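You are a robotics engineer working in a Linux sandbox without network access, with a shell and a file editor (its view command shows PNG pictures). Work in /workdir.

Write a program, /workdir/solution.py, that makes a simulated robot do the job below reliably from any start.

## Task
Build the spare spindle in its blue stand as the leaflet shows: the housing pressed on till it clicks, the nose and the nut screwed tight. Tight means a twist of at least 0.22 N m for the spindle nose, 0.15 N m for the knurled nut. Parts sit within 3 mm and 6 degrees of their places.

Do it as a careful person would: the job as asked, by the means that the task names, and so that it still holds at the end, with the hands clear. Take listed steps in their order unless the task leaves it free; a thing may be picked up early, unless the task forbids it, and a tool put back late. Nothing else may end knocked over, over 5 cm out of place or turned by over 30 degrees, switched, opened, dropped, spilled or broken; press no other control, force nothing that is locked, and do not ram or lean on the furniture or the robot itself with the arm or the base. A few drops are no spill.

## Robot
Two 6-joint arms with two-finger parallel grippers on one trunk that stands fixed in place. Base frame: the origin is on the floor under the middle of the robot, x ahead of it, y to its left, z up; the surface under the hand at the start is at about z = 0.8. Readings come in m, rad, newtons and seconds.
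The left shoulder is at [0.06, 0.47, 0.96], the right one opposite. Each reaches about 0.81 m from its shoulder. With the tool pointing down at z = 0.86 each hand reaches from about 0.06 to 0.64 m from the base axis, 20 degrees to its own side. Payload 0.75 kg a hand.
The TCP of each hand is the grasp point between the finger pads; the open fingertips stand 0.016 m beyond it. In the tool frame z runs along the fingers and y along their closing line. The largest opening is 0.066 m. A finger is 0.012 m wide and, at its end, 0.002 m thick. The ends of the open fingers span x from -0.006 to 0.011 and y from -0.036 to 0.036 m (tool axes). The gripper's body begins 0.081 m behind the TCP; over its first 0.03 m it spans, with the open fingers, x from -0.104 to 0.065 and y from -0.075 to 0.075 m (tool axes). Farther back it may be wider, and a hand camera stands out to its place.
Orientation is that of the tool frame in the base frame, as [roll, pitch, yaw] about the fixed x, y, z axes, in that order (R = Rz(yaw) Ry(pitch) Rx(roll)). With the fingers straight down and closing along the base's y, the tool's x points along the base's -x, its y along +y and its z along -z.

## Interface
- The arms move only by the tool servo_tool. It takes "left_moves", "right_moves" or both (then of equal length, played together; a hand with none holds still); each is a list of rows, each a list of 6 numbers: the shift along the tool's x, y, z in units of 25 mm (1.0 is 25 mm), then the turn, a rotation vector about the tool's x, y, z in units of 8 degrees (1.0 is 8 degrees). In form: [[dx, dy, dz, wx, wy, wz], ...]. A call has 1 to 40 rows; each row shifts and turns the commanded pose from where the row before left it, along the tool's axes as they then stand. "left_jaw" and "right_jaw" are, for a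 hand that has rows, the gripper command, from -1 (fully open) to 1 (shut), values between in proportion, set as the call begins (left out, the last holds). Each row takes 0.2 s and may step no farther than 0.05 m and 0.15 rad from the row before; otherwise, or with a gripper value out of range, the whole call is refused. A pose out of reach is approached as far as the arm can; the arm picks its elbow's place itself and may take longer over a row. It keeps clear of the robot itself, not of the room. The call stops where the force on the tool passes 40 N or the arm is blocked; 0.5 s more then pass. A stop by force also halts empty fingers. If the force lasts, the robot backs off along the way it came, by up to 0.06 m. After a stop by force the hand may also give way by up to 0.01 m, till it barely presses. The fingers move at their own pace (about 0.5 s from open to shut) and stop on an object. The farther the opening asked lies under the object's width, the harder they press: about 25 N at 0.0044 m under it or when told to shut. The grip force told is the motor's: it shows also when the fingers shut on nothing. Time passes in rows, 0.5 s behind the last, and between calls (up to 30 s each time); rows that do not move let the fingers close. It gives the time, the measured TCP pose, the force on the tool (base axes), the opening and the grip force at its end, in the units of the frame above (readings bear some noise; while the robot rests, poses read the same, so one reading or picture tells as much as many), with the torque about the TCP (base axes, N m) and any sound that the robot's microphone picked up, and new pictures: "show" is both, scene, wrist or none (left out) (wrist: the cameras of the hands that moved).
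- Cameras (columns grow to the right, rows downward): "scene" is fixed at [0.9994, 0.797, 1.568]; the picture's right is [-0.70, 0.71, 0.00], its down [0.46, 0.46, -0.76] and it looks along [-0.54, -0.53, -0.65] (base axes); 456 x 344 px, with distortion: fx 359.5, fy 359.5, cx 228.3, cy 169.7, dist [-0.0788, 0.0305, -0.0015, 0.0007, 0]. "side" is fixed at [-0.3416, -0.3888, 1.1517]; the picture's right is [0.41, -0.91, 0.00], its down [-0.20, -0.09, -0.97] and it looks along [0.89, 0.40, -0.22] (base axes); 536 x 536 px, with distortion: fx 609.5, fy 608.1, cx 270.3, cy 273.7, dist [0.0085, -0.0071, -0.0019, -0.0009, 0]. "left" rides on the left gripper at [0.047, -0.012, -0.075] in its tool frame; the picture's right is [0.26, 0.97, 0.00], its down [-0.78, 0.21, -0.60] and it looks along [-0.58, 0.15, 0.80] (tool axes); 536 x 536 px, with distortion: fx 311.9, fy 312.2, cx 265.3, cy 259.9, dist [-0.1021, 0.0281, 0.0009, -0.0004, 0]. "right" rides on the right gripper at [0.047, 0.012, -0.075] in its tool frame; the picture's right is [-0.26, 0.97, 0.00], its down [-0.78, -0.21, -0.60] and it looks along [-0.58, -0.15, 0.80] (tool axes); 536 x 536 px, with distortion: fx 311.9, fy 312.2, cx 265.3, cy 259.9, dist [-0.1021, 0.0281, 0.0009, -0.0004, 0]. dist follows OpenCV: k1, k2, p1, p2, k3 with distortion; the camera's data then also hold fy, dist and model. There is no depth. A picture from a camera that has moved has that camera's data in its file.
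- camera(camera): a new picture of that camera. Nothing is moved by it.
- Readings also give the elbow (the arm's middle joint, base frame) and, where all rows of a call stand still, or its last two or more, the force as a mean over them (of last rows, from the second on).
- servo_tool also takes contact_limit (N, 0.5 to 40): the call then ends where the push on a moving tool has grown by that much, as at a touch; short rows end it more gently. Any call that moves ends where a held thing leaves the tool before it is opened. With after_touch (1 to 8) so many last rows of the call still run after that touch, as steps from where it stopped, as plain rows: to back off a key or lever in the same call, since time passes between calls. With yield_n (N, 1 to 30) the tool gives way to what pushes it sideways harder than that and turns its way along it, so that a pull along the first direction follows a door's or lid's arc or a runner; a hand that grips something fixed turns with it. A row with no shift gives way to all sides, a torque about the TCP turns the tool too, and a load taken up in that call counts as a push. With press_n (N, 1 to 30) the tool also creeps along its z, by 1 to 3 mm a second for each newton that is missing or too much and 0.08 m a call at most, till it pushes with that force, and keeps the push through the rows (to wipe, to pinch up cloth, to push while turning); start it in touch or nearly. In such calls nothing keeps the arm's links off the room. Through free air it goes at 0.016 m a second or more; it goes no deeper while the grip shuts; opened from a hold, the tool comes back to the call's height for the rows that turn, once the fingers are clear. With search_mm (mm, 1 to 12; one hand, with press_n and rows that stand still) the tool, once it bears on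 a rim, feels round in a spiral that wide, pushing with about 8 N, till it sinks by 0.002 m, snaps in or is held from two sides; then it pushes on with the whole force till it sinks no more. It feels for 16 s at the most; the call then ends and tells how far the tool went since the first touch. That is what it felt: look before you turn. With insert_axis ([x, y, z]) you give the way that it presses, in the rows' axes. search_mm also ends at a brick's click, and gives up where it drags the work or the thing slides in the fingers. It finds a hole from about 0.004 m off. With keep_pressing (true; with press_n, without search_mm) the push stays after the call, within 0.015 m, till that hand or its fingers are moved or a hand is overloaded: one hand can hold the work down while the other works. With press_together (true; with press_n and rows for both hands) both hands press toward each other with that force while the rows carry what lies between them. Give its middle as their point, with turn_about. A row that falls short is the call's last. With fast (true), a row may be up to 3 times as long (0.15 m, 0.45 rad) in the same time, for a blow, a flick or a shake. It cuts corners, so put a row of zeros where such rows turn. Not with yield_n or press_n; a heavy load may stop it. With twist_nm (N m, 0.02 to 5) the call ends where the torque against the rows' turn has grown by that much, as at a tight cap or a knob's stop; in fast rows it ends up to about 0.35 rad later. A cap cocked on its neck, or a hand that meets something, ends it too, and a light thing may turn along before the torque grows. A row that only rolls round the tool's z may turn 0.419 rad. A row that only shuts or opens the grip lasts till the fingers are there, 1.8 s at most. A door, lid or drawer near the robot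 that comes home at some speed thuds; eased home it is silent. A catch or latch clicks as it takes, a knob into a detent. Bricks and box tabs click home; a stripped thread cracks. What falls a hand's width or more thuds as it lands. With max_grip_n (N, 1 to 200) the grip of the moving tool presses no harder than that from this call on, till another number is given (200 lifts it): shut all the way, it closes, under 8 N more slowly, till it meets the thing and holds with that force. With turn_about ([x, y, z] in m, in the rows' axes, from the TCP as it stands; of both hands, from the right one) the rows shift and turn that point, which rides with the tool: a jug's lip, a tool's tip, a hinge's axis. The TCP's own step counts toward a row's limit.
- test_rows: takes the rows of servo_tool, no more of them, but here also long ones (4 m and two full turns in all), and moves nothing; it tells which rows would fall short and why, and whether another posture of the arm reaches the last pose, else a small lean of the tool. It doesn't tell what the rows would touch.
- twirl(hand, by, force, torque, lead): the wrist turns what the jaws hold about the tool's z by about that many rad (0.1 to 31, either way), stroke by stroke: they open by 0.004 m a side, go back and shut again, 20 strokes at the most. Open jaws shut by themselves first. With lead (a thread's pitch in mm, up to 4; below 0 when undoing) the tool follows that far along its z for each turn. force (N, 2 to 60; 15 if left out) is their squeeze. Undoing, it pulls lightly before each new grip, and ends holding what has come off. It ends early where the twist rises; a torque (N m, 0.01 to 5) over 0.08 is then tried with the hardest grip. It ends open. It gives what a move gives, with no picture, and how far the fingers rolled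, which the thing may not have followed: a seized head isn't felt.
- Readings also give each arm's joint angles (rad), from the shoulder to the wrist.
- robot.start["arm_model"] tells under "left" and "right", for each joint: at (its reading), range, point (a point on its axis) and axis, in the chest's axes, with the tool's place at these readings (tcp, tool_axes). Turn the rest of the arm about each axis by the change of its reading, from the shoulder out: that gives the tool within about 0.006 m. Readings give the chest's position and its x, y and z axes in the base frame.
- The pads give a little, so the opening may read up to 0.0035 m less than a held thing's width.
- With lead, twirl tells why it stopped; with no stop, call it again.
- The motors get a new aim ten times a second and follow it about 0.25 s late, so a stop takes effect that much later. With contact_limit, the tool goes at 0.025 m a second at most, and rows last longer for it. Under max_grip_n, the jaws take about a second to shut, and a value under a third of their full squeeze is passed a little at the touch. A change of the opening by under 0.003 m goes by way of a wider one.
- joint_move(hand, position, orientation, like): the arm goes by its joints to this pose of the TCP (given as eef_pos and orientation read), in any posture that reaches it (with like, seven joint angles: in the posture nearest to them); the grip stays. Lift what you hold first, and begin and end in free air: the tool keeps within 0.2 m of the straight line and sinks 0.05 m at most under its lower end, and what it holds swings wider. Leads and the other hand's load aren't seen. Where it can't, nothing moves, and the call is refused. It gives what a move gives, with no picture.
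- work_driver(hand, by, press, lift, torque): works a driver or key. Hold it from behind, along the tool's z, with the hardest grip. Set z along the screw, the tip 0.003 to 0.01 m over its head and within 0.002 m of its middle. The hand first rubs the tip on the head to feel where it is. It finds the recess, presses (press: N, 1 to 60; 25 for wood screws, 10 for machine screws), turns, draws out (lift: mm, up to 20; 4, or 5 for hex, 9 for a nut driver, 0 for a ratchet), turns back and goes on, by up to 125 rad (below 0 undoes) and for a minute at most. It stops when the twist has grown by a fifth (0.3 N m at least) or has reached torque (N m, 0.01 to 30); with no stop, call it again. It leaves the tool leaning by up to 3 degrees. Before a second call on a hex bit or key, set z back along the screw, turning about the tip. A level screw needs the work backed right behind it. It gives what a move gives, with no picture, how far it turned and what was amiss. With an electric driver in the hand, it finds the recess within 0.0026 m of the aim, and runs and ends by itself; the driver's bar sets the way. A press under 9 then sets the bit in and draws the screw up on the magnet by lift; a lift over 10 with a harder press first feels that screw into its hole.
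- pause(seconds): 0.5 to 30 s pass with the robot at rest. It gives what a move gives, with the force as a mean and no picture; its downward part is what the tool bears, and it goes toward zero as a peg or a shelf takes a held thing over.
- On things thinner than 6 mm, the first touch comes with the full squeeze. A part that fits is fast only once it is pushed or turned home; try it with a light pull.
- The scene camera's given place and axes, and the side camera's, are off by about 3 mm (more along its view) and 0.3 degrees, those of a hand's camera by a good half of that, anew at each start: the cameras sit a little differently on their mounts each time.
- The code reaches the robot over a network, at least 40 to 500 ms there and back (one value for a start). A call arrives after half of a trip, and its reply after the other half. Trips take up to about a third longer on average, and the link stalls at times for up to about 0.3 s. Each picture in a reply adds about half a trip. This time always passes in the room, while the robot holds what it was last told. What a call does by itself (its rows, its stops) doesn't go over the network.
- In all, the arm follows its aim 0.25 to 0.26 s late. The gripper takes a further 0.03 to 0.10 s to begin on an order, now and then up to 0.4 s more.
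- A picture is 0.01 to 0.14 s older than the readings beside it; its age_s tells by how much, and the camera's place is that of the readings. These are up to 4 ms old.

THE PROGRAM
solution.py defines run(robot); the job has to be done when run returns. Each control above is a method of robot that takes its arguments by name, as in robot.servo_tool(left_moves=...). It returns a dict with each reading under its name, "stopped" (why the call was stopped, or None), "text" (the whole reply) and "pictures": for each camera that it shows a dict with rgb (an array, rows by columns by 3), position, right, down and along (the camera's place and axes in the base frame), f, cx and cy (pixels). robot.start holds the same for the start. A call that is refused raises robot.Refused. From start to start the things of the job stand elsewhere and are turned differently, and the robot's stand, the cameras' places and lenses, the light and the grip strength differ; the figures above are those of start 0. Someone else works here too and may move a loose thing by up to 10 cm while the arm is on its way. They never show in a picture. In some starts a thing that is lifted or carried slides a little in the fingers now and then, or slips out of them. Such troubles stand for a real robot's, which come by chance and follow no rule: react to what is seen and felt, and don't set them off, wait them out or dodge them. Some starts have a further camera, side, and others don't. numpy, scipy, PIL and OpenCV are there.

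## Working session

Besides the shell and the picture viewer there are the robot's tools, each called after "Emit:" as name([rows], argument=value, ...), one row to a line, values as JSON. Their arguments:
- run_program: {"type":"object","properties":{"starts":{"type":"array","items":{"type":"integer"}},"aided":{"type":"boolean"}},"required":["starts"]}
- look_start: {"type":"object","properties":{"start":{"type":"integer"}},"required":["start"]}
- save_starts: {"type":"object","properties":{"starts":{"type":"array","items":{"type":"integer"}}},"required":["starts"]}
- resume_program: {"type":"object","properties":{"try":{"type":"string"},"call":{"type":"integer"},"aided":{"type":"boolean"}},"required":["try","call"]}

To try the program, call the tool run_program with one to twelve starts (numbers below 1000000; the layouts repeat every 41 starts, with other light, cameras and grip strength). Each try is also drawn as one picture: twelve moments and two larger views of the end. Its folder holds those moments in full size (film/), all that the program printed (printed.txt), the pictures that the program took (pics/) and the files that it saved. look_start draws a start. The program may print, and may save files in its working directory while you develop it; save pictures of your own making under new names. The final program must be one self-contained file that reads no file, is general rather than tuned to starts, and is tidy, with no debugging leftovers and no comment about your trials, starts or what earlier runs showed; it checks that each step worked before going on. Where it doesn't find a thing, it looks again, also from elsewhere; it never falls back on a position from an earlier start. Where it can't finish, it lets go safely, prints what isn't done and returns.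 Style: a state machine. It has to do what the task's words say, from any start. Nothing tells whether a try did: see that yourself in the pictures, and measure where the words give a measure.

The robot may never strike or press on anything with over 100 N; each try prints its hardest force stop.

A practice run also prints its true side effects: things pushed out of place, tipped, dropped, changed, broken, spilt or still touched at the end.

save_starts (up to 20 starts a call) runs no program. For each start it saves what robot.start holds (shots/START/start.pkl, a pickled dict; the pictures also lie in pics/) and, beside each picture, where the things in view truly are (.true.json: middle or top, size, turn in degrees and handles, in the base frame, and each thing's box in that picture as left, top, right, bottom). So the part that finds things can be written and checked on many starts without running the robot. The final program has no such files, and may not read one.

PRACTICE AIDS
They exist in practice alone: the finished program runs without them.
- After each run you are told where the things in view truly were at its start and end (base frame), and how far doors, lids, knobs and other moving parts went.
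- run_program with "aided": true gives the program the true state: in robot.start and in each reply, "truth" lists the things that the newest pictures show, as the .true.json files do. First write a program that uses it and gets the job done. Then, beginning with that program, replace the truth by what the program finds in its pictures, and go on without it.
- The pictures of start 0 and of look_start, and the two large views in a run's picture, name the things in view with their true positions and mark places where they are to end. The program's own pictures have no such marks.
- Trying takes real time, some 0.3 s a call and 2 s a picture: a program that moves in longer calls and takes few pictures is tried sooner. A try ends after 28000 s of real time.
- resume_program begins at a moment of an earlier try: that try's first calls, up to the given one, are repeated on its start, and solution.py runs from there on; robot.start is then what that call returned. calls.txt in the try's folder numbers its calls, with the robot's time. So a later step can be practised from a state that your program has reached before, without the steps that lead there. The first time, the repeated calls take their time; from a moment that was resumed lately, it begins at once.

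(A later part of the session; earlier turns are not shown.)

```bash
cd /workdir; cat src/66_spotting.py src/68_looking.py
```

```text
# ---------------------------------------------------------------- finding the parts

def ramp(value, low, high):
    return np.clip((value - low) / (high - low), 0, 1)


class Colours:
    """Where a view shows each of the parts' colours, apart from the things that are known."""

    def __init__(self, view, known, label):
        self.view, self.edges = view, view.edge_maps(1.2)
        coarse = np.stack(np.meshgrid(*(np.arange(2, size, 4) for size in view.size)), -1)
        x, y, _ = view.on_level(coarse, TABLE).T.reshape(3, *coarse.shape[:2])
        self.open = cv2.resize((x > TABLE_EDGE).astype(np.float32), view.size) * (view.mask == 0) * self.beside(known)
        self.unlabelled = self.beside([label])
        samples = view.smooth[2::4, 2::4].reshape(-1, 3)
        on_mat = (over_board(x, y, -8 * MM) & (self.open[2::4, 2::4] > 0)).ravel()
        mat = np.median(samples[on_mat], 0) if on_mat.sum() > 100 else np.median(samples, 0) * 0.75 * MAT_COLOUR
        r, g, b = np.moveaxis((view.smooth + 4) / mat * MAT_COLOUR, -1, 0).astype(np.float32)
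        light = (r + g + b) / 3
        self.maps = {"red": ramp(1 - np.maximum(g, b) / r, 0.14, 0.3) * ramp((g - b) / (abs(r - b) + 0.01), 0.35, 0.2),
                     "yellow": ramp(1 - b / g, 0.33, 0.5) * ramp(g / r, 0.62, 0.72),
                     "blue": ramp(1 - r / b, 0.34, 0.48) * ramp(light, 0.25, 0.4),
                     "dark": ramp(light, 0.88, 0.62) * ramp(abs(b - r) / (light + 0.4), 0.17, 0.11)}

    def beside(self, things):
        view, free = self.view, np.ones(self.view.mask.shape, np.uint8)
        for points in [apply(thing.pose, thing.shape.cloud) for thing in things]:
            points = points[(points - view.eye) @ view.pose[:3, 2] > 0.02]
            if len(points):
                cv2.fillConvexPoly(free, cv2.convexHull(np.round(view.project(points)).astype(np.int32)), 0)
        return cv2.erode(free, np.ones((5, 5), np.uint8))

    def at(self, pixels, colour):
        """How open the picture is at these pixels, and how much of the colour it shows there."""
        whole = np.round(pixels).astype(int)
        x, y = np.moveaxis(np.clip(whole, 0, self.view.size - 1), -1, 0)
        weight = self.open[y, x] * (x == whole[..., 0]) * (y == whole[..., 1])
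        if colour == "yellow":
            weight = weight * self.unlabelled[y, x]
        return weight, weight * self.maps[colour][y, x]

    def likeness(self, part, pose, shifts):
        """How well colours and edges match the part at each shift from a pose, and how much of it is in sight."""
        view, shape, back = self.view, part.shape, inverse(pose)
        middle, eye = apply(pose, shape.middle), apply(back, view.eye)
        sight = swing(UP, unit(middle - view.eye))
        grid = np.mgrid[-1.15:1.15:22j, -1.15:1.15:22j].reshape(2, -1).T
        points = middle + grid[np.hypot(*grid.T) < 1.2] * shape.reach @ sight[:, :2].T
        met = np.nan_to_num(shape.crossings(apply(back, 2 * points - view.eye), eye))
        painted = (met.max(1) > 0) & np.isin(met.argmax(1), part.painted)
        moves = (view.project(middle + shifts) - view.project(middle))[:, None]
        weight, colour = self.at(view.project(points) + moves, part.colour)
        both, seen = colour @ painted, weight @ painted
        overlap = both / (seen + colour.sum(1) - both + 2)
        rim, tangents, _ = view.outline(Thing(part.name, shape, pose), (), 3.5)
        pixels, normals, _ = view.across(apply(pose, rim), tangents @ pose[:3, :3].T)
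        edges = view.edge_score(self.edges, pixels + moves, normals).sum(1) / (len(rim) + 10)
        return overlap + 2 * edges, (seen / (painted.sum() + 2)) ** 2 / (middle - view.eye) .dot(middle - view.eye)


def seeds(palettes, part):
    """Places where the views agree on a patch of the part's colour and about its size."""
    step = 3 * MM
    x, y = np.meshgrid(np.arange(TABLE_EDGE, 0.23, step), np.arange(-0.42, 0.38, step), indexing="ij")
    points = np.stack([x, y, np.where(over_board(x, y, 0), 0, TABLE) + part.paint_level], -1)
    weight = colour = 0
    for palette in palettes:
        offsets = points - palette.view.eye
        near = (offsets @ palette.view.pose[:3, 2] > 0.02) / (offsets ** 2).sum(-1) ** 2
        more_weight, more_colour = palette.at(palette.view.project(points), part.colour)
        weight, colour = weight + near * more_weight, colour + near * more_colour
    share, size = colour / (weight + 10), part.shape.radius / step
    patch = cv2.GaussianBlur(share, (0, 0), 0.7 * size) - cv2.GaussianBlur(share, (0, 0), 1.3 * size)
    peaks = (patch == cv2.dilate(patch, np.ones((int(size) * 2 + 1,) * 2))) & (patch > max(0.012, 0.3 * patch.max() * (part.colour == "dark")))
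    return points[peaks][np.argsort(-patch[peaks])[:4]]


def stances(part, place):
    """The ways that a part can rest near a place: its pose, the shifts from it, and how unlikely each of those is."""
    shape = part.shape
    span = max(9 * MM, shape.radius * (1 if part.name == "motor housing" else 0.5))
    shifts = np.mgrid[-span:span:11j, -span:span:11j, 0:1].reshape(3, -1).T
    rims = np.vstack([circle(40) * r + UP * z for r, z in shape.start]) - shape.middle
    on_edge = over_board(*place[:2], 2 * shape.radius) and not over_board(*place[:2], -shape.radius)
    ways = [(0, 0), *[(180, 0)] * (part.name not in TWO_FACED), *((90, h) for h in range(0, 360, 30)),
            *itertools.product((12, 18, 26, 35, 45) * bool(on_edge), range(0, 360, 45))]
    for tilt, heading in ways:
        turn = about_z(heading * DEG) @ about_y(tilt * DEG)
        x, y, z = np.moveaxis(rims @ turn.T + (place * (1, 1, 0) + shifts)[:, None], -1, 0)
        by_board, by_table = np.where(over_board(x, y, 0), -z, -1).max(1), TABLE - z.min(1)
        if tilt % 90:
            inner = place + shifts - turn[:, 2] * shape.radius / np.sin(tilt * DEG) * 1.5
            fits = (abs(by_board - by_table) < 3 * MM) & over_board(inner[:, 0], inner[:, 1], 0)
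        else:
            fits = (by_board < by_table) | over_board(*(place + shifts).T[:2], 2 * MM)
        if fits.any():
            pose = frame(turn, place * (1, 1, 0) + UP * np.maximum(by_board, by_table)[fits].mean() - turn @ shape.middle)
            heights = np.maximum(by_board, by_table)[fits]
            yield pose, shifts[fits] + UP * (heights - heights.mean())[:, None], 0.04 * (tilt > 0) + 0.06 * (tilt > 90)


def rate(palettes, part, pose, shifts):
    scores, weights = np.array([palette.likeness(part, pose, shifts) for palette in palettes]).transpose(1, 0, 2)
    return (scores * weights).sum(0) / (weights.sum(0) + 1.5)


def recognise(cell, palettes, part, place):
    """The best pose of a part near a place, with its score."""
    around = place + np.vstack([circle(8) * part.shape.radius * 0.8, UP * 0])
    sights = [(palette.view.shows(around) * palette.at(palette.view.project(around), part.colour)[0]).mean() ** 2
              / np.linalg.norm(palette.view.eye - place) for palette in palettes]
    palettes = [palettes[k] for k in np.argsort(sights)[::-1][:3] if sights[k] > 0.3]
    if not palettes:
        return 0, None
    rough = []
    for pose, shifts, unlikely in stances(part, place):
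        scores = rate(palettes, part, pose, shifts)
        rough.append((scores.max() - unlikely, shifted(pose, shifts[scores.argmax()]), unlikely))
    rough.sort(key=lambda option: -option[0])
    views, best = [palette.view for palette in palettes], (0, None)
    for score, pose, unlikely in rough[:4]:
        if score > max(0.4, 0.7 * rough[0][0]):
            trial = Thing(part.name, part.shape, pose, resting_doubt(pose, 2 * MM, 8 * DEG))
            hiders = [BOARD] + cell.fixtures[3:] + [other for other in cell.known_parts() if other is not part]
            fit(views, [trial], [hiders] * len(views), (2.5, 1.8, 1.2, 0.8))
            best = max(best, (rate(palettes, part, trial.pose, np.zeros((1, 3)))[0] - unlikely, trial.pose), key=lambda b: b[0])
    return best


def resting_doubt(pose, place, turn):
    """What can be in doubt about a part at rest: the bench sets its height and its tilt, unless it leans."""
    if 0.1 < abs(pose[2, 2]) < 0.995:
        return spread(place, turn)
    return spread([place, place, 0.4 * MM], [0.3 * DEG, 0.3 * DEG, turn])


def in_holder(cell, views, part):
    """The part's pose if the views show it standing in its block."""
    best = (0.5, None)
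    for pose in part.holders:
        trial = Thing(part.name, part.shape, pose, spread([MM, MM, 0.4 * MM], 0.5 * DEG))
        counts, shares = np.array(list(fit(views, [trial], [cell.fixtures[3:]] * len(views), (2, 1.3, 0.9)).values())).T
        best = max(best, (counts @ shares / (counts.sum() + 10), trial.pose), key=lambda option: option[0])
    note("holder", part.name, best[0])
    return best[1]


def spot(cell, views, parts, least=0.8):
    """Finds the parts anew in the views. Those that are not found are left without a pose."""
    for view in views:
        view.doubt = None
    for part in parts:
        part.pose = in_holder(cell, views, part) if views else None
        part.sure = part.pose is not None
    for dark in (False, True):
        group = [part for part in parts if part.pose is None and (part.colour == "dark") == dark]
        if not group or not views:
            continue
        palettes = [Colours(view, cell.fixtures[3:] + cell.known_parts(), cell.fixtures[2]) for view in views]
        found = [(*recognise(cell, palettes, part, place), part) for part in group for place in seeds(palettes, part)]
        for score, pose, part in sorted(found, key=lambda option: -option[0]):
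            if score > least and part.pose is None:
                middle, radius = apply(pose, part.shape.middle), part.shape.radius
                if all(np.linalg.norm(middle - other.middle) > 0.7 * (radius + other.shape.radius)
                       for other in cell.known_parts()):
                    part.pose, part.sure = pose, score > 1.55 and pose[2, 2] > 0.995
                    note("spotted", part.name, round(score, 2), part.middle * 1e3, part.axis)


def shift_onto_edges(views, thing, doubt, hiders, dice):
    """Moves a thing, within that doubt, to where its edges fall best on those in the pictures."""
    terms = []
    for view, hidden in zip(views, hiders):
        points, tangents, _ = view.outline(thing, hidden, 4.0)
        if len(points):
            points = apply(thing.pose, points)
            normals = view.across(points, tangents @ thing.pose[:3, :3].T)[1]
            terms.append((view, view.edge_maps(2.5), points - thing.middle, normals))

    def score(twists):
        turns = Rotation.from_rotvec(twists[:, 3:]).as_matrix().transpose(0, 2, 1)
        return sum(view.edge_score(maps, view.project(points @ turns + thing.middle + twists[:, None, :3]), normals).sum(1)
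                   for view, maps, points, normals in terms)

    if terms:
        twist = evolve(score, doubt, dice, 10, 300)[0]
        thing.pose = shifted(turned_about(thing.pose, thing.middle, rotation(twist[3:])), twist[:3])
# ---------------------------------------------------------------- looking

# Where the left arm looks to survey the bench (the right one mirrors it): focus, slope, distance, turn of the heading.
SURVEY = [((-20, 90), 60, 300, 30), ((-120, 50), 50, 260, 35), ((-125, 230), 50, 260, 30),
          ((-40, 300), 60, 270, 30), ((40, 230), 60, 270, -10), ((60, 40), 68, 270, 0)]
SEEN = 0.44    # share of a thing's edges that a picture has to show


def vantage(cell, arm, focus, slope, distance, aside=20 * DEG, turn=0, reserved=()):
    """Joints from which the arm's camera looks down that slope at the focus; None if there are none.

    `aside` is the line of sight's angle from the fingers: up to 24 degrees it passes ahead of them, beyond that between.
    `reserved` are further clouds to keep clear of.
    """
    sight = unit(np.array([-np.sin(aside), 0.1 * arm.sign, np.cos(aside)]))
    heading, cloud, options = arm.heading(focus) + turn * arm.sign, np.vstack([cell.cloud(arm), *reserved]), []
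    for veer, tilt, back in itertools.product(np.arange(-3, 4), (0, 1, -1, 2, 3), (0, 1, 2, 3)):
        axes = about_z(heading + veer * 15 * DEG) @ about_y(np.pi / 2 + slope - tilt * 8 * DEG + aside)
        tool = frame(axes, focus - axes @ (sight * (distance + back * 0.03) + arm.mount[:3, 3]))
        cost = 0.3 * veer ** 2 + 0.4 * tilt ** 2 + 0.7 * back ** 2 + arm.strain(arm.backward(inverse(arm.base) @ tool))
        options.append((cost, tool))
    for cost, tool in sorted(options, key=lambda option: option[0])[:120]:
        q = arm.joints_for(tool)
        if cost + arm.strain(q) < np.inf and cell.clearance(arm, q, cloud) > 15 * MM:
            return q
    return None


def go_to_vantage(cell, arm, *where, **how):
    goal = vantage(cell, arm, *where, **how)
    path = None if goal is None else cell.way_to(arm, goal)
    if path:
        cell.drive(arm, path)
    return bool(path)


def sight(cell, arm):
    """A view of the bench whose camera pose the fixtures bear out, or None. It calibrates the arm, afresh if need be."""
    picture, trials = cell.pictures(arm)[arm.side], []
    before = arm.errors, arm.doubt, arm.seen_at, arm.calibrated
    if arm.calibrated:
        view = arm.view(picture)
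        cell.calibrate({arm: view})
        trials.append((view.agreement + 0.08, view, (arm.errors, arm.doubt, arm.seen_at, True)))
    for _ in range(2):
        if trials and trials[-1][0] > 0.62:
            break
        arm.forget()
        view = arm.view(picture)
        match_board(view, cell.dice)
        support = cell.measure({arm: view}, widths=(5, 4, 3, 2, 1.3, 0.9, 0.7))
        count, share = support[view, cell.fixtures[3]]
        if count > 100 and share > 0.62:
            trials.append((view.agreement, view, (arm.errors, arm.doubt, arm.seen_at, True)))
    _, view, (arm.errors, arm.doubt, arm.seen_at, arm.calibrated) = max([(0.47, None, before)] + trials, key=lambda t: t[0])
    return view


def sweep(cell, stray):
    """Views of the whole bench. With `stray`, they are taken from somewhat other places."""
    views = []
    for arm in cell.arms:
        cell.park(cell.other(arm))
        for (x, y), slope, distance, turn in SURVEY:
            dx, dy, steeper, veer = stray * cell.dice.uniform(-1, 1, 4)
            focus = np.array([x + 40 * dx, y * arm.sign + 50 * dy, 0]) * MM
            if go_to_vantage(cell, arm, focus, (slope + 10 * steeper) * DEG, distance * MM, 14 * DEG, (turn + 30 * veer) * DEG):
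                views.append(sight(cell, arm))
    return [view for view in views if view]


def look_around(cell, place, distance):
    """Views of a place on the bench from two sides, by the nearer arm."""
    arm, views = min(cell.arms, key=lambda arm: arm.distance(place)), []
    cell.park(cell.other(arm))
    for slope, turn in ((58, 0), (50, 45)):
        if go_to_vantage(cell, arm, place, slope * DEG, distance, 16 * DEG, turn * DEG):
            views.append(sight(cell, arm))
    return [view for view in views if view]


def look_at_spindle(cell, arm):
    views = cell.views(arm)
    cell.calibrate(views, cell.spindle()[3:])
    if views[arm].agreement < AGREED:
        raise Trouble(f"the {arm.side} camera does not show the spindle where it should be")


def examine(cell, arms, part, doubt, guide=None):
    """Fits a part anew in the arms' pictures, and with it the seated part that guides it. Tells if it was seen."""
    views = cell.views(*arms)
    things, hand = [part] + [guide] * bool(guide), next((arm for arm in arms if arm.held is part), None)
    kept = [(item, dict(vars(item))) for item in things + list(arms) + list(views.values())]
    wide = np.sqrt(doubt[0, 0]) * 312 / np.linalg.norm(part.middle - views[arms[0]].eye)
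    trials = []
    for attempt in range(3 if hand else 1):
        if attempt:
            slide = np.kron(np.eye(2), hand.tool[:3, :3])
            slide = slide @ spread(np.array([5, 0.7, 5]) * MM, np.array([2, 12, 2]) * DEG) @ slide.T
            shift_onto_edges(views.values(), part, slide, [cell.hiders(arm) for arm in views], cell.dice)
        part.doubt = doubt
        if guide:
            guide.doubt = spread([MM, MM, 0.3 * MM], 0.4 * DEG)
        support = cell.measure(views, things, [w for w in (9, 6.5, 4.5) if w < 1.5 * wide] + [3, 2, 1.3, 0.9, 0.7])
        counts, shares = np.array([support[view, part] for view in views.values()]).T
        for thing in things:
            thing.doubt = None
        trials.append((counts @ shares / (counts.sum() + 3) - 0.04 * bool(attempt), [(item, dict(vars(item))) for item, _ in kept]))
        for item, state in kept:
            vars(item).update(state)
        if trials[-1][0] > SEEN + 0.1:
            break
    share, states = max(trials, key=lambda trial: trial[0])
    if share > SEEN:
        for item, state in states:
            vars(item).update(state)
    return share > SEEN
```

```bash
cd /workdir; cat src/70_skills.py
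```

```text
# ---------------------------------------------------------------- taking and placing

class Grip:
    """A way to take a part: the arm, its heading and lean about the part's axis, and the play between the fingers."""

    def __init__(self, part, arm, heading, lean, play):
        self.part, self.arm, self.lean = part, arm, lean
        self.opening = min(FULL_OPENING, part.width + play)
        self.on_part = backed_off(leaning(UP * part.grip, heading, lean), -2.5 * MM * (abs(part.axis[2]) < 0.5))

    def tool(self, height=0.0):
        """The tool's pose at a height on its way down, which runs in the plane of the fingers."""
        tool = self.part.pose @ self.on_part
        if height:
            way, across = self.arm.slant(self.arm.joints_for(tool), 0), tool[:3, 1]
            tool = shifted(tool, -height * (way - across * (way @ across)))
        return tool

    def gap(self, cell, cloud):
        """How far the hand keeps from the cloud on its way down, up to 3 mm; nought if the arm cannot go that way."""
        gap = 3 * MM
        for height in (0, 0.02, 0.06):
            q = self.arm.joints_for(self.tool(height))
            gap = min(gap, cell.clearance(self.arm, q, cloud, self.opening)) if self.arm.strain(q) < np.inf else 0
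            if gap <= 0:
                break
        return gap


def best_placing(cell, arm, part, in_hand, poses):
    """The cheapest turn about the part's axis at which the arm can hold it in each of the poses: (cost, turn)."""
    cloud, options = cell.cloud(arm, [part], cell.other(arm).parked), []
    for turn in np.arange(36) * 10 * DEG:
        tools = [pose @ frame(about_z(turn)) @ inverse(in_hand) for pose in poses]
        joints = [arm.backward(inverse(arm.base) @ tool) for tool in tools]
        options.append((max(arm.strain(q) + arm.toil(q, part.mass) for q in joints), turn, tools))
    for cost, turn, tools in sorted(options, key=lambda option: option[0])[:12]:
        joints = [arm.joints_for(tool) for tool in tools] if cost < np.inf else [None]
        if all(arm.strain(q) < np.inf and cell.clearance(arm, q, cloud, part.width + 4 * MM, False) > 0 for q in joints):
            return cost, turn
    return np.inf, None


def awkwardness(up):
    """The cost of the hand's lean, from the upward direction in its frame. Best is a fair lean with the camera low."""
    return ((np.arctan2(abs(up[0]), -up[2]) / DEG - 38) / 28) ** 2 + 1.5 * (up[0] > 0.2) + 3 * up[1] ** 2


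def onto_spindle(cell, arm, part, in_hand, detour):
    """The cost of bringing a part that is held so onto the spindle, and its turn there.

    There is no turn if it is cheaper to set the part down first, with that cost for the detour.
    """
    cost, turn = best_placing(cell, arm, part, in_hand, [frame(None, UP * z) for z in (part.landing + 2 * MM, part.entry + 0.03)])
    cost += awkwardness(in_hand[:3, 2])
    by_mat = detour + onto_mat(cell, arm, part, in_hand)[0] if cost > detour else np.inf
    return (by_mat, None) if by_mat < cost else (cost, turn)


def onto_mat(cell, arm, part, in_hand):
    """The cost of setting a part that is held so on a free spot of the mat, and its pose there.

    The spot should also suit the arm that is nearer to the spindle. The part should stand upright, unless it is
    slender; else it should lie with its top toward that arm.
    """
    heir = min(cell.arms, key=lambda other: other.distance(np.zeros(3)) - 0.05 * (other is arm))
    spots = np.mgrid[-0.09:0.1:0.015, -0.25:0.26:0.015, 0:1].reshape(3, -1).T
    room = cdist(spots[:, :2], cell.cloud(arm, [part], cell.other(arm).parked)[:, :2]).min(1) - part.shape.reach
    far = np.maximum(np.maximum(arm.distance(spots) - 0.04, heir.distance(spots)), 0.54)
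    spots = spots[np.argsort(4 * far + np.linalg.norm(spots - (-0.05, 0.13 * heir.sign, 0), axis=1) - 10 * np.minimum(room, 0.04))]
    for cost, veer in enumerate((None, 0, 45, -45, 90, -90, 135, -135, 180)):
        for spot in spots[:12:4] if cost or not part.holders else ():
            pose = frame(None, spot)
            if cost:
                turn = about_z(heir.heading(spot) + veer * DEG) @ about_y(-np.pi / 2)
                pose = frame(turn, spot + UP * part.shape.radius - turn @ part.shape.middle)
            strain, turn = best_placing(cell, arm, part, in_hand, [pose, shifted(pose, UP * 0.06)])
            if turn is not None:
                return 0.5 * (cost + strain), pose @ frame(about_z(turn))
    return np.inf, None


def plan_grip(cell, part, detour):
    """The cheapest grip with which one arm can take the part and bring it on; None if there is none."""
    options, onward, faces = [], {}, [part.pose]
    if part.name in TWO_FACED and part.axis[2] < 0.5:
        faces.append(part.pose @ frame(about_y(np.pi), 2 * part.shape.middle))
    leans = np.concatenate([np.arange(20, 160, 7.5), -np.arange(20, 160, 7.5)]) * DEG
    for face, heading, lean in itertools.product(faces, np.arange(0, 360, 10) * DEG, leans):
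        tool = face @ leaning(UP * part.grip, heading, lean)
        for arm in cell.arms if tool[2, 2] < -0.3 else ():
            joints = [arm.backward(inverse(arm.base) @ shifted(tool, UP * z)) for z in (0, 0.06)]
            strain = max(arm.strain(q) for q in joints) + 2.5 * arm.toil(joints[0], part.mass)
            options.append((strain + awkwardness(tool[2, :3]), arm, face, heading, lean))
    clouds = {arm: cell.cloud(arm, [part], cell.other(arm).parked) + (0, 0, 0, MM) for arm in cell.arms}
    least, best, best_face = np.inf, None, part.pose
    for cost, arm, part.pose, heading, lean in sorted(options, key=lambda option: option[0]):
        for play, risk in ((14 * MM, 0), (9 * MM, 1), (5 * MM, 3)):
            if cost + risk + onward.get((arm, lean), 0) < least:
                grip = Grip(part, arm, heading, lean, play)
                gap = grip.gap(cell, clouds[arm])
                if gap > 0:
                    if (arm, lean) not in onward:
                        onward[arm, lean] = onto_spindle(cell, arm, part, inverse(grip.on_part), detour)[0]
                    total = cost + risk + onward[arm, lean] + 2 * (1 - gap / (3 * MM))
                    if total < least:
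                        least, best, best_face = total, grip, part.pose
    part.pose = best_face
    note("plan", part.name, round(least, 2), *([best.arm.side, round(best.lean / DEG), round(best.opening * 1e3)] if best else []))
    return best


def hemmed_in(cell, part):
    """Tells if there will be no grip on the part any more, once those before it stand on the spindle."""
    if np.hypot(*part.middle[:2]) > 0.14:
        return False
    poses = {earlier: earlier.pose for earlier in itertools.takewhile(lambda other: other is not part, cell.parts.values())}
    for earlier in poses:
        earlier.pose = frame(None, UP * earlier.seat)
    grip = plan_grip(cell, part, 4)
    for earlier, pose in poses.items():
        earlier.pose = pose
    return grip is None or grip.opening < min(FULL_OPENING, part.width + 9 * MM)


def take(cell, grip):
    """Comes down on the part and shuts the fingers. Tells if the part was still there, and is held."""
    arm, part = grip.arm, grip.part

    def step(height, turn=(0, 0, 0)):
        cell.nudge(arm, PINCH, apply(grip.tool(height), PINCH), turn)
        note("step", height * 1e3, (apply(arm.tool, PINCH) - apply(grip.tool(height), PINCH)) * 1e3, arm.force)

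    arm.jaw = grip.opening
    over = min(apply(part.pose, part.shape.cloud)[:, 2].max() - apply(grip.tool(), PINCH)[2], 25 * MM)
    cell.come_down(arm, grip.tool(over + 28 * MM))
    if not examine(cell, [arm], part, resting_doubt(part.pose, 2 * MM, 3 * DEG)):
        return False
    step(over + 12 * MM, twist_between(arm.tool, grip.tool())[3:])
    step(min(over + 3 * MM, 12 * MM))
    if not examine(cell, [arm], part, resting_doubt(part.pose, MM, 2 * DEG)):
        return False
    step(3 * MM)
    step(0.3 * MM)
    cell.set_jaw(arm, 0, max_grip_n=200)
    note("gripped", arm)
    if not -3.2 * MM < arm.opening - part.width < 2 * MM:
        return False
    arm.held, arm.in_hand, part.turned = part, inverse(arm.tool) @ part.pose, 0
    return True


def rise(cell, arm, by):
    cell.slide(arm, shifted(arm.tool, UP * by), pace=0.3)


def let_go(cell, arm, opening):
    """Opens the fingers without pressing, and draws them back and up."""
    cell.relax(arm)
    arm.held = None
    cell.set_jaw(arm, min(opening, FULL_OPENING))
    away, cloud = -unit(arm.tool[:3, 2] * (1, 1, 0)), cell.cloud(arm)
    paths = [cell.line(arm, shifted(arm.tool, (back * away + up * UP) * MM)) for back, up in ((50, 45), (50, 15), (20, 45), (0, 45))]
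    cell.follow({arm: max(paths, key=lambda path: min(cell.clearance(arm, path[-1], cloud), 3 * MM))}, pace=0.4)


def draw_back(cell, arm, opening, by):
    """Opens the fingers without pressing, and draws them straight back."""
    cell.relax(arm)
    cell.set_jaw(arm, min(opening, FULL_OPENING), max_grip_n=200)
    cell.slide(arm, backed_off(arm.tool, by), pace=0.4)


def guide_of(cell, part):
    return cell.parts.get(GUIDES.get(part.name, "rotor"))


def centre_line(cell, part, z):
    """The point at that height of the line along which a part goes in."""
    guide = guide_of(cell, part)
    if guide is None:
        return UP * z
    if guide.name == "rotor":
        return guide.place + guide.axis * (z - guide.place[2]) / guide.axis[2]
    return np.append(guide.middle[:2], z)


def on_spindle(part):
    return np.hypot(*part.place[:2]) < 15 * MM and part.place[2] < part.entry + 12 * MM


def astray(cell, part, way, by, tilt):
    """Tells if the part tilts, or is off the way that leads to the mouth of its seat."""
    miss = part.place - centre_line(cell, part, part.entry)
    return np.linalg.norm(miss + way * miss[2]) > by or angle_between(part.axis, UP) > tilt


def glide_in(cell, arm, eyes, way):
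    """Brings the held part's foot down onto the mouth of its seat. Tells if the pictures showed it there."""
    part = arm.held

    def goal(height):
        return centre_line(cell, part, part.entry) - way * height * MM

    def step(height):
        height = min(height, max((part.place[2] - part.entry) / MM, 3.5 if height > 5 else 0.3))
        cell.nudge(arm, arm.in_hand[:3, 3], goal(height), cross(part.axis, UP) * (height > 3.5))
        note("glide", round(height, 1), (part.place - goal(height)) * 1e3, part.axis[:2] / DEG)

    step(14)
    for _ in range(3):
        step(7.5)
        seen = examine(cell, eyes, part, spread(0.8 * MM, 1.2 * DEG), guide_of(cell, part))
        if seen and not astray(cell, part, way, 3 * MM, 2.5 * DEG):
            break
    else:
        return False
    for height in (3.5, 1.5, 0.3):
        step(height)
    return True


def lower(cell, arm, lightly):
    """Lowers the held part along its line in short steps, if lightly only to just over its seat. Tells if it bears."""
    part, free_force, stalled = arm.held, arm.force[2], 0
    line, floor = functools.partial(centre_line, cell, part), part.landing + 2 * MM * lightly
    for _ in range(45):
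        z, before = part.place[2], arm.q
        if lightly and z < floor + 1.2 * MM:
            return False
        ahead = max([floor] + [height for height in part.narrows if height < z + 4 * MM])
        step = 2 * MM if stalled else np.clip((z - ahead) / 1.5, 2 * MM, 10 * MM)
        gain = 0.5 * (z > floor + 2 * MM and not stalled)
        cell.nudge(arm, arm.in_hand[:3, 3], part.place + (line(z - step) - part.place) * (gain, gain, 1),
                   gain * cross(part.axis, UP), free=False)
        stalled = 0 if z - part.place[2] > 0.5 * step else stalled + 1
        note("lower", (part.place - line(part.place[2]))[:2] * 1e3, round(part.place[2] * 1e3, 1), part.axis[:2] / DEG, arm.force, cell.latched)
        if not stalled:
            arm.learn_band(arm.q - before)
        elif stalled > 6 or arm.force[2] - free_force > 2.5 and stalled >= 3 - (z < floor + 3 * MM) - lightly:
            break
    cell.relax(arm)
    return True


def draw_off(cell, arm):
    part = arm.held
    for _ in range(20):
        if part.place[2] < part.entry + 20 * MM:
            cell.nudge(arm, arm.in_hand[:3, 3], centre_line(cell, part, part.place[2] + 12 * MM), free=False)


def feel_in(cell, arm, press):
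    """Lets the robot feel round for the way in, where a part has come to bear on a rim."""
    reply = cell.servo({arm: [[0.0] * 6] * 3}, press_n=press, search_mm=3, insert_axis=[float(v) for v in -arm.tool[2, :3]])
    note("feel", arm.held.place * 1e3, reply["stopped"])
    arm.reset_aim()
    cell.relax(arm)


def press_till_click(cell, arm):
    """Presses the housing, which that hand grips, till its catch has taken. Tells if it has."""
    for force in (3, 5, 7, 10, 14, 18):
        if not cell.latched:
            cell.press(arm, force)
            note("press", arm, force, cell.latched)
            if cell.latched or force > 5:
                cell.relax(arm)
    return cell.latched


def find_on_spindle(cell, eyes, part, height):
    """Fits a part on the spindle, at the height where it belongs or else higher up. Tells if it was seen."""
    for z in dict.fromkeys([height, part.seat, *np.arange(part.landing, part.entry + 4 * MM, 7 * MM)]) if eyes else ():
        part.pose = frame(None, centre_line(cell, part, z))
        if examine(cell, eyes, part, spread([MM, MM, 1.5 * MM], 1.5 * DEG)):
            return True
    part.pose = None
    return False


def put_down(cell, arm):
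    """Sets the held part down on the mat."""
    part = arm.held
    pose = onto_mat(cell, arm, part, arm.in_hand)[1]
    if pose is None:
        raise Trouble(f"the {part.name} cannot be set down")
    cell.come_down(arm, shifted(pose, UP * 20 * MM) @ inverse(arm.in_hand))
    examine(cell, [arm], part, spread(1.5 * MM, 3 * DEG))
    for height in (10 * MM, 4 * MM, MM, -MM):
        cell.nudge(arm, arm.in_hand[:3, 3], pose[:3, 3] + UP * height, cross(part.axis, pose[:3, 2]) * (height > MM), height > 0)
    cell.relax(arm)
    arm.held = None
    cell.set_jaw(arm, min(part.width + 12 * MM, FULL_OPENING))
    rise(cell, arm, 60 * MM)
```

```bash
cd /workdir; cat src/80_threads.py src/90_job.py
```

```text
# ---------------------------------------------------------------- holding and screwing

STROKE_STEP = 7.5 * DEG


class Hold:
    """A hand that comes from the side and holds a part of the spindle."""

    def __init__(self, cell, arm, body, away, lean):
        self.cell, self.arm, self.body = cell, arm, body
        height, depth = HOLDS[body.name]
        point = np.append(body.place[:2], height + 15 * MM * (lean - np.pi / 2))
        self.width = 2 * body.shape.radius_at(height - body.seat)
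        self.opening = min(self.width + 34 * MM, FULL_OPENING)
        self.tool = backed_off(leaning(point, arm.heading(point) - arm.sign * away, lean), -depth)
        self.joints = [arm.joints_for(backed_off(self.tool, back)) for back in (0, 30 * MM)]
        self.strain = max(arm.strain(q) for q in self.joints)
        self.cost = 0.5 * self.strain - 2 * away - 6 * lean + 9 * max(lean - np.pi / 2, 0)

    @classmethod
    def options(cls, cell, arm, body):
        """The clear ways for an arm to hold the body, the best first."""
        cloud = cell.cloud(arm, [body], cell.other(arm).parked)
        holds = [cls(cell, arm, body, away * DEG, lean * DEG) for away in range(-30, 61, 15) for lean in range(70, 101, 10)]
        return sorted((hold for hold in holds if hold.strain < 6 and hold.joints[0][2] > WELL_BENT
                       and min(cell.clearance(arm, q, cloud, hold.opening) for q in hold.joints) > 2 * MM),
                      key=lambda hold: hold.cost)

    def take(self):
        cell, arm, tips = self.cell, self.arm, apply(self.tool, PINCH)
        cell.park(cell.other(arm))
        arm.jaw = self.opening
        cell.travel(arm, self.joints[1])
        look_at_spindle(cell, arm)
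        cell.slide(arm, backed_off(self.tool, 10 * MM), pace=0.4)
        look_at_spindle(cell, arm)
        for back in (4 * MM, 0):
            cell.nudge(arm, PINCH, tips - back * self.tool[:3, 2])
            note("hold", arm)
        if self.body.name == "rotor":
            self.enter_gap(tips)
        arm.jaw = 0
        cell.relax(arm, max_grip_n=200)
        cell.set_jaw(arm, 0, 1)
        note("hold", arm)
        if abs(arm.opening - self.width) > 3 * MM:
            raise Trouble(f"the {arm.side} hand did not get hold of the {self.body.name}")

    def enter_gap(self, tips):
        """Brings the fingers round the shaft between the nut and the dust ring, and lets them rest on the ring."""
        cell, arm = self.cell, self.arm
        for _ in range(8):
            cell.set_jaw(arm, self.width + 4 * MM, 2)
            note("gap", arm)
            if arm.opening < self.width + 6 * MM:
                break
            on_ring = arm.opening > cell.parts["knurled nut"].width
            cell.set_jaw(arm, self.opening, 1)
            cell.nudge(arm, PINCH, np.append(tips[:2], apply(arm.tool, PINCH)[2] + (3 * MM if on_ring else -1.2 * MM)))
        for down in (3.5 * MM, 6 * MM):
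            cell.nudge(arm, PINCH, tips - UP * down, free=False)
            note("hold", arm)

    def leave(self):
        draw_back(self.cell, self.arm, self.opening, 35 * MM)


class Screwing:
    """One hand holds the spindle, which would turn along. The other swings round it, leaning, stroke by stroke."""

    def __init__(self, cell, part):
        self.cell, self.part, self.thread = cell, part, THREADS[part.name]
        self.opening = min(part.width + 16 * MM, FULL_OPENING)
        self.point = np.append(part.place[:2], part.seat + part.grip + 2 * MM)
        plans = []
        for arm in sorted(cell.arms, key=lambda arm: arm.distance(self.point)):
            if not plans or max(plan[0] for plan in plans) < 50:
                plans += self.plans(arm)
        if not plans:
            raise Trouble(f"the hands have no room to turn the {part.name}")
        _, self.arm, self.hold, self.lean, self.first, self.last = max(plans, key=lambda plan: plan[0])
        self.heading = (self.first + self.last) / 2
        note("screwing", self.arm.side, self.lean / DEG, self.first / DEG, self.last / DEG, self.hold.tool[:3, 2])

    def plans(self, arm):
        """Ways to hold and to turn, each with its merit: long strokes at a small lean."""
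        cell = self.cell
        for hold in Hold.options(cell, cell.other(arm), cell.parts[self.thread.body])[:4]:
            cloud = cell.cloud(arm, [self.part], hold.joints[0])
            for lean in (17, 24, 31, 38, 46):
                first, last = self.span(arm, lean * DEG, cloud)
                if first - last > 25 * DEG:
                    yield min((first - last) / DEG, 135) - 1.5 * (lean - 17), arm, hold, lean * DEG, first, last

    def span(self, arm, lean, cloud):
        """The first and last heading of the longest stroke that the arm can make at that lean, its elbow well bent."""
        middle, ends = arm.heading(self.point), []

        def possible(heading):
            q = arm.joints_for(leaning(self.point, heading, lean))
            return arm.strain(q) < 3.5 and q[2] > WELL_BENT and self.cell.clearance(arm, q, cloud, self.opening) > 4 * MM

        if not possible(middle):
            return middle, middle
        for sense in (1, -1):
            count = 0
            while count < 12 and possible(middle + sense * (count + 1) * STROKE_STEP):
                count += 1
            ends.append(middle + sense * count * STROKE_STEP)
        return ends

    def reach(self):
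        cell, arm = self.cell, self.arm
        tool, arm.jaw = leaning(self.point, self.heading, self.lean), self.opening
        cell.travel(arm, arm.joints_for(backed_off(tool, 45 * MM)))
        look_at_spindle(cell, arm)
        cell.slide(arm, backed_off(tool, 12 * MM), pace=0.4)
        look_at_spindle(cell, arm)
        cell.slide(arm, tool, pace=0.3)
        note("there", arm)

    def swing(self, to, rows, wait=0, **options):
        """Swings the hand to a heading, after so many rows of waiting. Tells if it ended early, at the twist that was asked."""
        arm, path = self.arm, [self.arm.q] * (1 + wait)
        for heading in np.linspace(self.heading, to, rows + 1)[1:]:
            path.append(arm.joints_for(leaning(self.point, heading, self.lean), path[-1]))
        stopped = self.cell.follow({arm: path[1:]}, **options)["stopped"]
        self.heading = to + wrapped(np.arctan2(arm.tool[1, 2], arm.tool[0, 2]) - to)
        if stopped and "torque" not in stopped:
            raise Trouble(f"the {arm.side} arm was stopped: {stopped}")
        return bool(stopped)

    def regrip(self):
        cell, arm = self.cell, self.arm
        arm.jaw = self.opening
        self.swing(self.first, 1 + int(abs(self.first - self.heading) / (2.5 * STROKE_STEP)), wait=2, pace=2.5)
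        cell.set_jaw(arm, 0, 2, max_grip_n=self.thread.squeeze)
        note("regrip", arm, self.cell.latched)
        if abs(arm.opening - self.part.width) > 4 * MM or abs(self.hold.arm.opening - self.hold.width) > 3.5 * MM:
            raise Trouble(f"a hand lost its grip while the {self.part.name} was turned")

    def stroke(self, rows, twist):
        """Takes a new grip and turns through one stroke. Tells if the twist was reached."""
        self.regrip()
        reached = self.swing(self.last, rows, pace=1, free=False, push=(0, 0, -2, 0, 0, 0), twist_nm=float(twist))
        self.part.turned += self.first - self.heading
        note("turn", self.arm, round(self.heading / DEG), round(twist, 3), reached, self.hold.arm.opening, (apply(self.hold.arm.tool, PINCH) * 1e3).round(1), self.cell.latched)
        return reached

    def turn(self):
        """Runs the thread down and tightens it. Returns the twist that was reached.

        A stop long before the thread's end counts only if the next stroke stops too. Where the fingers slip before
        the first twist is reached, slow strokes follow, each of which asks for less.
        """
        thread, stops = self.thread, 0
        while self.part.turned < thread.length:
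            stops = stops + 1 if self.stroke(round((self.first - self.last) / STROKE_STEP), thread.aim) else 0
            if stops > (self.part.turned < 0.85 * thread.length):
                return thread.aim
        return next((twist for twist in np.arange(thread.aim, 0.6 * thread.asked, -0.018) if self.stroke(36, twist)), 0)

    def leave(self):
        draw_back(self.cell, self.arm, self.opening, 45 * MM)
# ---------------------------------------------------------------- the job

State = enum.Enum("State", "WAKE LOCATE SURVEY SEARCH INSPECT PLAN GRIP LIFT ALIGN INSERT RELEASE CHECK SCREW CLICK "
                           "SET_DOWN RECOVER FINISH GIVE_UP DONE")
# How often a state may be entered for one part.
VISITS = collections.defaultdict(lambda: 12, {State.LOCATE: 3, State.SURVEY: 6, State.SCREW: 4, State.CLICK: 4,
                                            State.SET_DOWN: 4})


class Job:
    """The state machine. Each state has a method of its name, which does the step, checks it and names the next state."""

    def __init__(self, robot):
        self.cell = Cell(robot)
        self.to_do = list(self.cell.parts.values())
        self.visits = collections.Counter()
        self.overviews, self.views, self.eyes = [], [], []
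        self.chosen = self.last_seen = None
        self.tight = False

    @property
    def part(self):
        return self.to_do[0]

    @property
    def arm(self):
        return self.chosen.arm

    @property
    def only_moving(self):
        """A part that the growing spindle would hem in is listed twice: first it is only moved to a free spot."""
        return self.part in self.to_do[1:]

    @property
    def detour(self):
        """The cost of setting the part down to take it anew."""
        return 4 + 6 * self.visits[State.SET_DOWN]

    def step(self, state):
        self.visits[state] += 1
        note("state", state.name)
        if self.visits[state] > VISITS[state]:
            return State.DONE if state is State.GIVE_UP else State.GIVE_UP
        if self.to_do and self.part.pose is not None:
            self.last_seen = self.part.middle
        try:
            return getattr(self, state.name.lower())()
        except (Trouble, self.cell.robot.Refused) as trouble:
            print(f"{state.name}: {trouble}")
            return state if state is State.GIVE_UP else State.RECOVER

    def wake(self):
        start = self.cell.robot.start
        pictures = start["pictures"]
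        self.overviews = [View(pictures["scene"], camera_pose(pictures["scene"]))]
        for arm in self.cell.arms:
            arm.find_mount(pictures[arm.side], start)
            self.overviews.append(arm.view(pictures[arm.side]))
        self.cell.fold()
        return State.LOCATE

    def locate(self):
        """Finds the board roughly: with all cameras, and if that led nowhere with the fixed one or the hands' alone."""
        origin = find_board([self.overviews, self.overviews[:1], self.overviews[1:]][self.visits[State.LOCATE] - 1])
        for arm in self.cell.arms:
            arm.base = frame(None, -origin)
            arm.forget()
        for part in self.to_do:
            part.pose = part.holders[0] if part.holders else None
        return State.SURVEY

    def survey(self):
        """Looks over the whole bench for the loose parts, and again from other places while some are missing."""
        cell, rounds = self.cell, self.visits[State.SURVEY]
        self.views += sweep(cell, stray=rounds > 1)
        if not all(arm.calibrated for arm in cell.arms):
            return State.SURVEY if self.views else State.LOCATE
        spot(cell, self.views, self.to_do)
        missing = [part for part in self.to_do if part.pose is None]
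        if missing and rounds % 2:
            return State.SURVEY
        self.views, self.eyes = [], []
        if not cell.spindle() and not self.only_moving:
            self.to_do[:0] = [part for part in self.to_do[4:] if part not in missing and hemmed_in(cell, part)]
        return State.CHECK if self.part in missing and self.chosen else State.PLAN

    def search(self):
        """Looks for a part that is not where it was."""
        spot(self.cell, look_around(self.cell, self.last_seen * (1, 1, 0), 0.27), [self.part], 1.0)
        return State.SURVEY if self.part.pose is None else State.PLAN

    def inspect(self):
        """Takes a close look at a part whose stance is not sure."""
        spot(self.cell, look_around(self.cell, self.part.middle, 0.19), [self.part], 1.0)
        self.part.sure = self.part.pose is not None
        return State.PLAN if self.part.sure else State.SEARCH

    def plan(self):
        part = self.part
        if part.pose is None:
            return State.SURVEY
        if not part.sure:
            return State.INSPECT
        self.chosen = plan_grip(self.cell, part, self.detour)
        if self.chosen is None:
            part.sure = False
            raise Trouble(f"there is no way to grip the {part.name}")
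        return State.GRIP

    def grip(self):
        cell, part = self.cell, self.part
        cell.park(cell.other(self.arm))
        self.eyes, self.tight = [self.arm], False
        if not take(cell, self.chosen):
            part.pose = None
            raise Trouble(f"the {part.name} is not where it was")
        return State.INSERT if on_spindle(part) and self.visits[State.INSERT] < 3 else State.LIFT

    def lift(self):
        cell, part = self.cell, self.part
        if on_spindle(part):
            draw_off(cell, self.arm)
        else:
            rise(cell, self.arm, 45 * MM + 20 * MM * bool(part.holders))
        examine(cell, [self.arm], part, spread(1.5 * MM, 3 * DEG))
        return State.SET_DOWN if self.only_moving else State.ALIGN

    def align(self):
        """Brings the part over its seat, under the eye of the other hand."""
        cell, arm, part = self.cell, self.arm, self.part
        turn = onto_spindle(cell, arm, part, arm.in_hand, self.detour)[1]
        if turn is None or self.visits[State.ALIGN] % 5 == 0:
            return State.SET_DOWN
        tool = frame(about_z(turn), centre_line(cell, part, part.entry)) @ inverse(arm.in_hand)
        way = arm.slant(arm.joints_for(tool), 0.35)
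        cell.park(cell.other(arm))
        cell.come_down(arm, shifted(tool, -way * 26 * MM))
        other, path = cell.other(arm), [shifted(tool, UP * z) for z in np.linspace(0, part.landing - part.entry, 4)]
        reserved = [arm.cloud(arm.joints_for(pose, arm.q), part.width + 16 * MM) for pose in path]
        self.eyes = [arm] + [other] * go_to_vantage(cell, other, UP * (part.entry + 5 * MM), 25 * DEG, 0.18, reserved=reserved)
        if not examine(cell, self.eyes, part, spread(1.5 * MM, 2 * DEG), guide_of(cell, part)):
            return State.ALIGN
        if astray(cell, part, way, 8 * MM, 5 * DEG):
            return State.ALIGN
        return State.INSERT if glide_in(cell, arm, self.eyes, way) else State.LIFT

    def insert(self):
        """Lowers the part onto its seat. Once the housing is on this is first tried lightly, as a push may free its catch."""
        cell, arm, part = self.cell, self.arm, self.part
        for press in (6, 10, 16, None):
            bears = lower(cell, arm, cell.parts["motor housing"].seated and self.visits[State.INSERT] == 1)
            seen = examine(cell, self.eyes, part, spread(1.5 * MM, 2 * DEG))
            if part.place[2] < part.landing + 4.5 * MM and (part.name != "motor housing" or press_till_click(cell, arm)):
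                return State.RELEASE
            if press is None or part.name == "small bearing" or seen and astray(cell, part, -UP, 4 * MM, 6 * DEG):
                return State.LIFT
            if bears:
                feel_in(cell, arm, press)

    def release(self):
        let_go(self.cell, self.arm, self.part.width + 16 * MM)
        return State.CHECK

    def check(self):
        """Makes sure that the part sits where it should."""
        cell, part = self.cell, self.part
        height, afresh = part.level, not self.eyes
        if afresh:
            self.eyes = [arm for arm in cell.arms if go_to_vantage(cell, arm, UP * height + part.shape.middle, 30 * DEG, 0.2)]
        part.seated, part.sure = False, find_on_spindle(cell, self.eyes, part, height)
        if not part.sure:
            self.eyes = []
            return State.SEARCH if afresh else State.CHECK
        if part.place[2] > part.landing + 2.5 * MM or astray(cell, part, -UP, 3 * MM, 5 * DEG):
            return State.PLAN
        if part.name in THREADS:
            self.check_thread()
        part.pose, part.seated = frame(None, np.append(part.place[:2], part.level)), True
        if part.name in THREADS and not self.tight:
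            return State.SCREW
        if cell.parts["motor housing"].seated and not cell.latched:
            return State.CLICK
        print(f"The {part.name} is in place.")
        return self.next_part()

    def check_thread(self):
        """Goes by the height that was seen where it belies the count of the turns. A part that stands high is not tight."""
        part, length = self.part, THREADS[self.part.name].length
        if abs(part.place[2] - part.level) > 3 * MM:
            part.turned = length * np.clip((part.landing - part.place[2]) / THREAD_LENGTH, 0, 1)
        self.tight &= part.turned > 0.85 * length or part.place[2] < part.seat + 1.2 * MM
        if self.tight:
            part.turned = length

    def next_part(self):
        self.to_do.pop(0)
        self.visits.clear()
        self.chosen, self.tight = None, False
        return State.PLAN if self.to_do else State.FINISH

    def screw(self):
        self.cell.line_up()
        cell, screwing = self.cell, Screwing(self.cell, self.part)
        screwing.hold.take()
        screwing.reach()
        twist = screwing.turn()
        screwing.leave()
        if screwing.hold.body.name == "motor housing":
            press_till_click(cell, screwing.hold.arm)
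        screwing.hold.leave()
        print(f"The {self.part.name} took a twist of {twist:.2f} N m" + " before the fingers slipped" * bool(twist < screwing.thread.asked))
        self.tight, self.eyes = twist > 0, cell.arms
        return State.CHECK

    def click(self):
        """Presses the housing home again, after its catch was heard to let go."""
        cell = self.cell
        cell.line_up()
        holds = [hold for arm in cell.arms for hold in Hold.options(cell, arm, cell.parts["motor housing"])]
        if not holds:
            raise Trouble("the hands have no room to hold the motor housing")
        hold = sorted(holds, key=lambda hold: hold.strain)[3 * (self.visits[State.CLICK] - 1) % len(holds)]
        cell.park(hold.arm)
        hold.take()
        press_till_click(cell, hold.arm)
        hold.leave()
        self.eyes = []
        return State.CHECK

    def set_down(self):
        """Puts the part back on the bench, to take it anew."""
        self.cell.park(self.cell.other(self.arm))
        put_down(self.cell, self.arm)
        self.part.sure = False
        return self.next_part() if self.only_moving else State.PLAN

    def recover(self):
        """Gets the hands clear after a mishap, and goes on from what is known of the part."""
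        cell, self.eyes = self.cell, []
        for arm in sorted(cell.arms, key=lambda arm: -arm.tool[2, 3]):
            if not arm.held and (arm.jaw == 0 or cell.clearance(arm, arm.q, cell.cloud(arm)) < 8 * MM):
                draw_back(cell, arm, max(arm.jaw, arm.opening + 14 * MM), 45 * MM)
        if any(arm.held for arm in cell.arms):
            return State.LIFT
        if not self.to_do:
            return State.FINISH
        if not all(arm.calibrated for arm in cell.arms):
            return State.LOCATE
        if self.part.seated:
            return State.CHECK
        if self.part.pose is None and self.last_seen is not None:
            self.last_seen = cell.lost_at if cell.lost_at is not None else self.last_seen
            cell.lost_at = None
            return State.CHECK if np.hypot(*self.last_seen[:2]) < 40 * MM else State.SEARCH
        return State.PLAN

    def finish(self):
        for arm in self.cell.arms:
            self.cell.park(arm)
        return State.DONE

    def give_up(self):
        for arm in self.cell.arms:
            if arm.held:
                put_down(self.cell, arm)
            self.cell.park(arm)
        return State.DONE


def run(robot):
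    job, state = Job(robot), State.WAKE
    while state is not State.DONE:
        state = job.step(state)
    left = [name for name, part in job.cell.parts.items() if part in job.to_do]
    print("Not done: " + ", ".join(left) + "." if left else "The spindle is built.")
```

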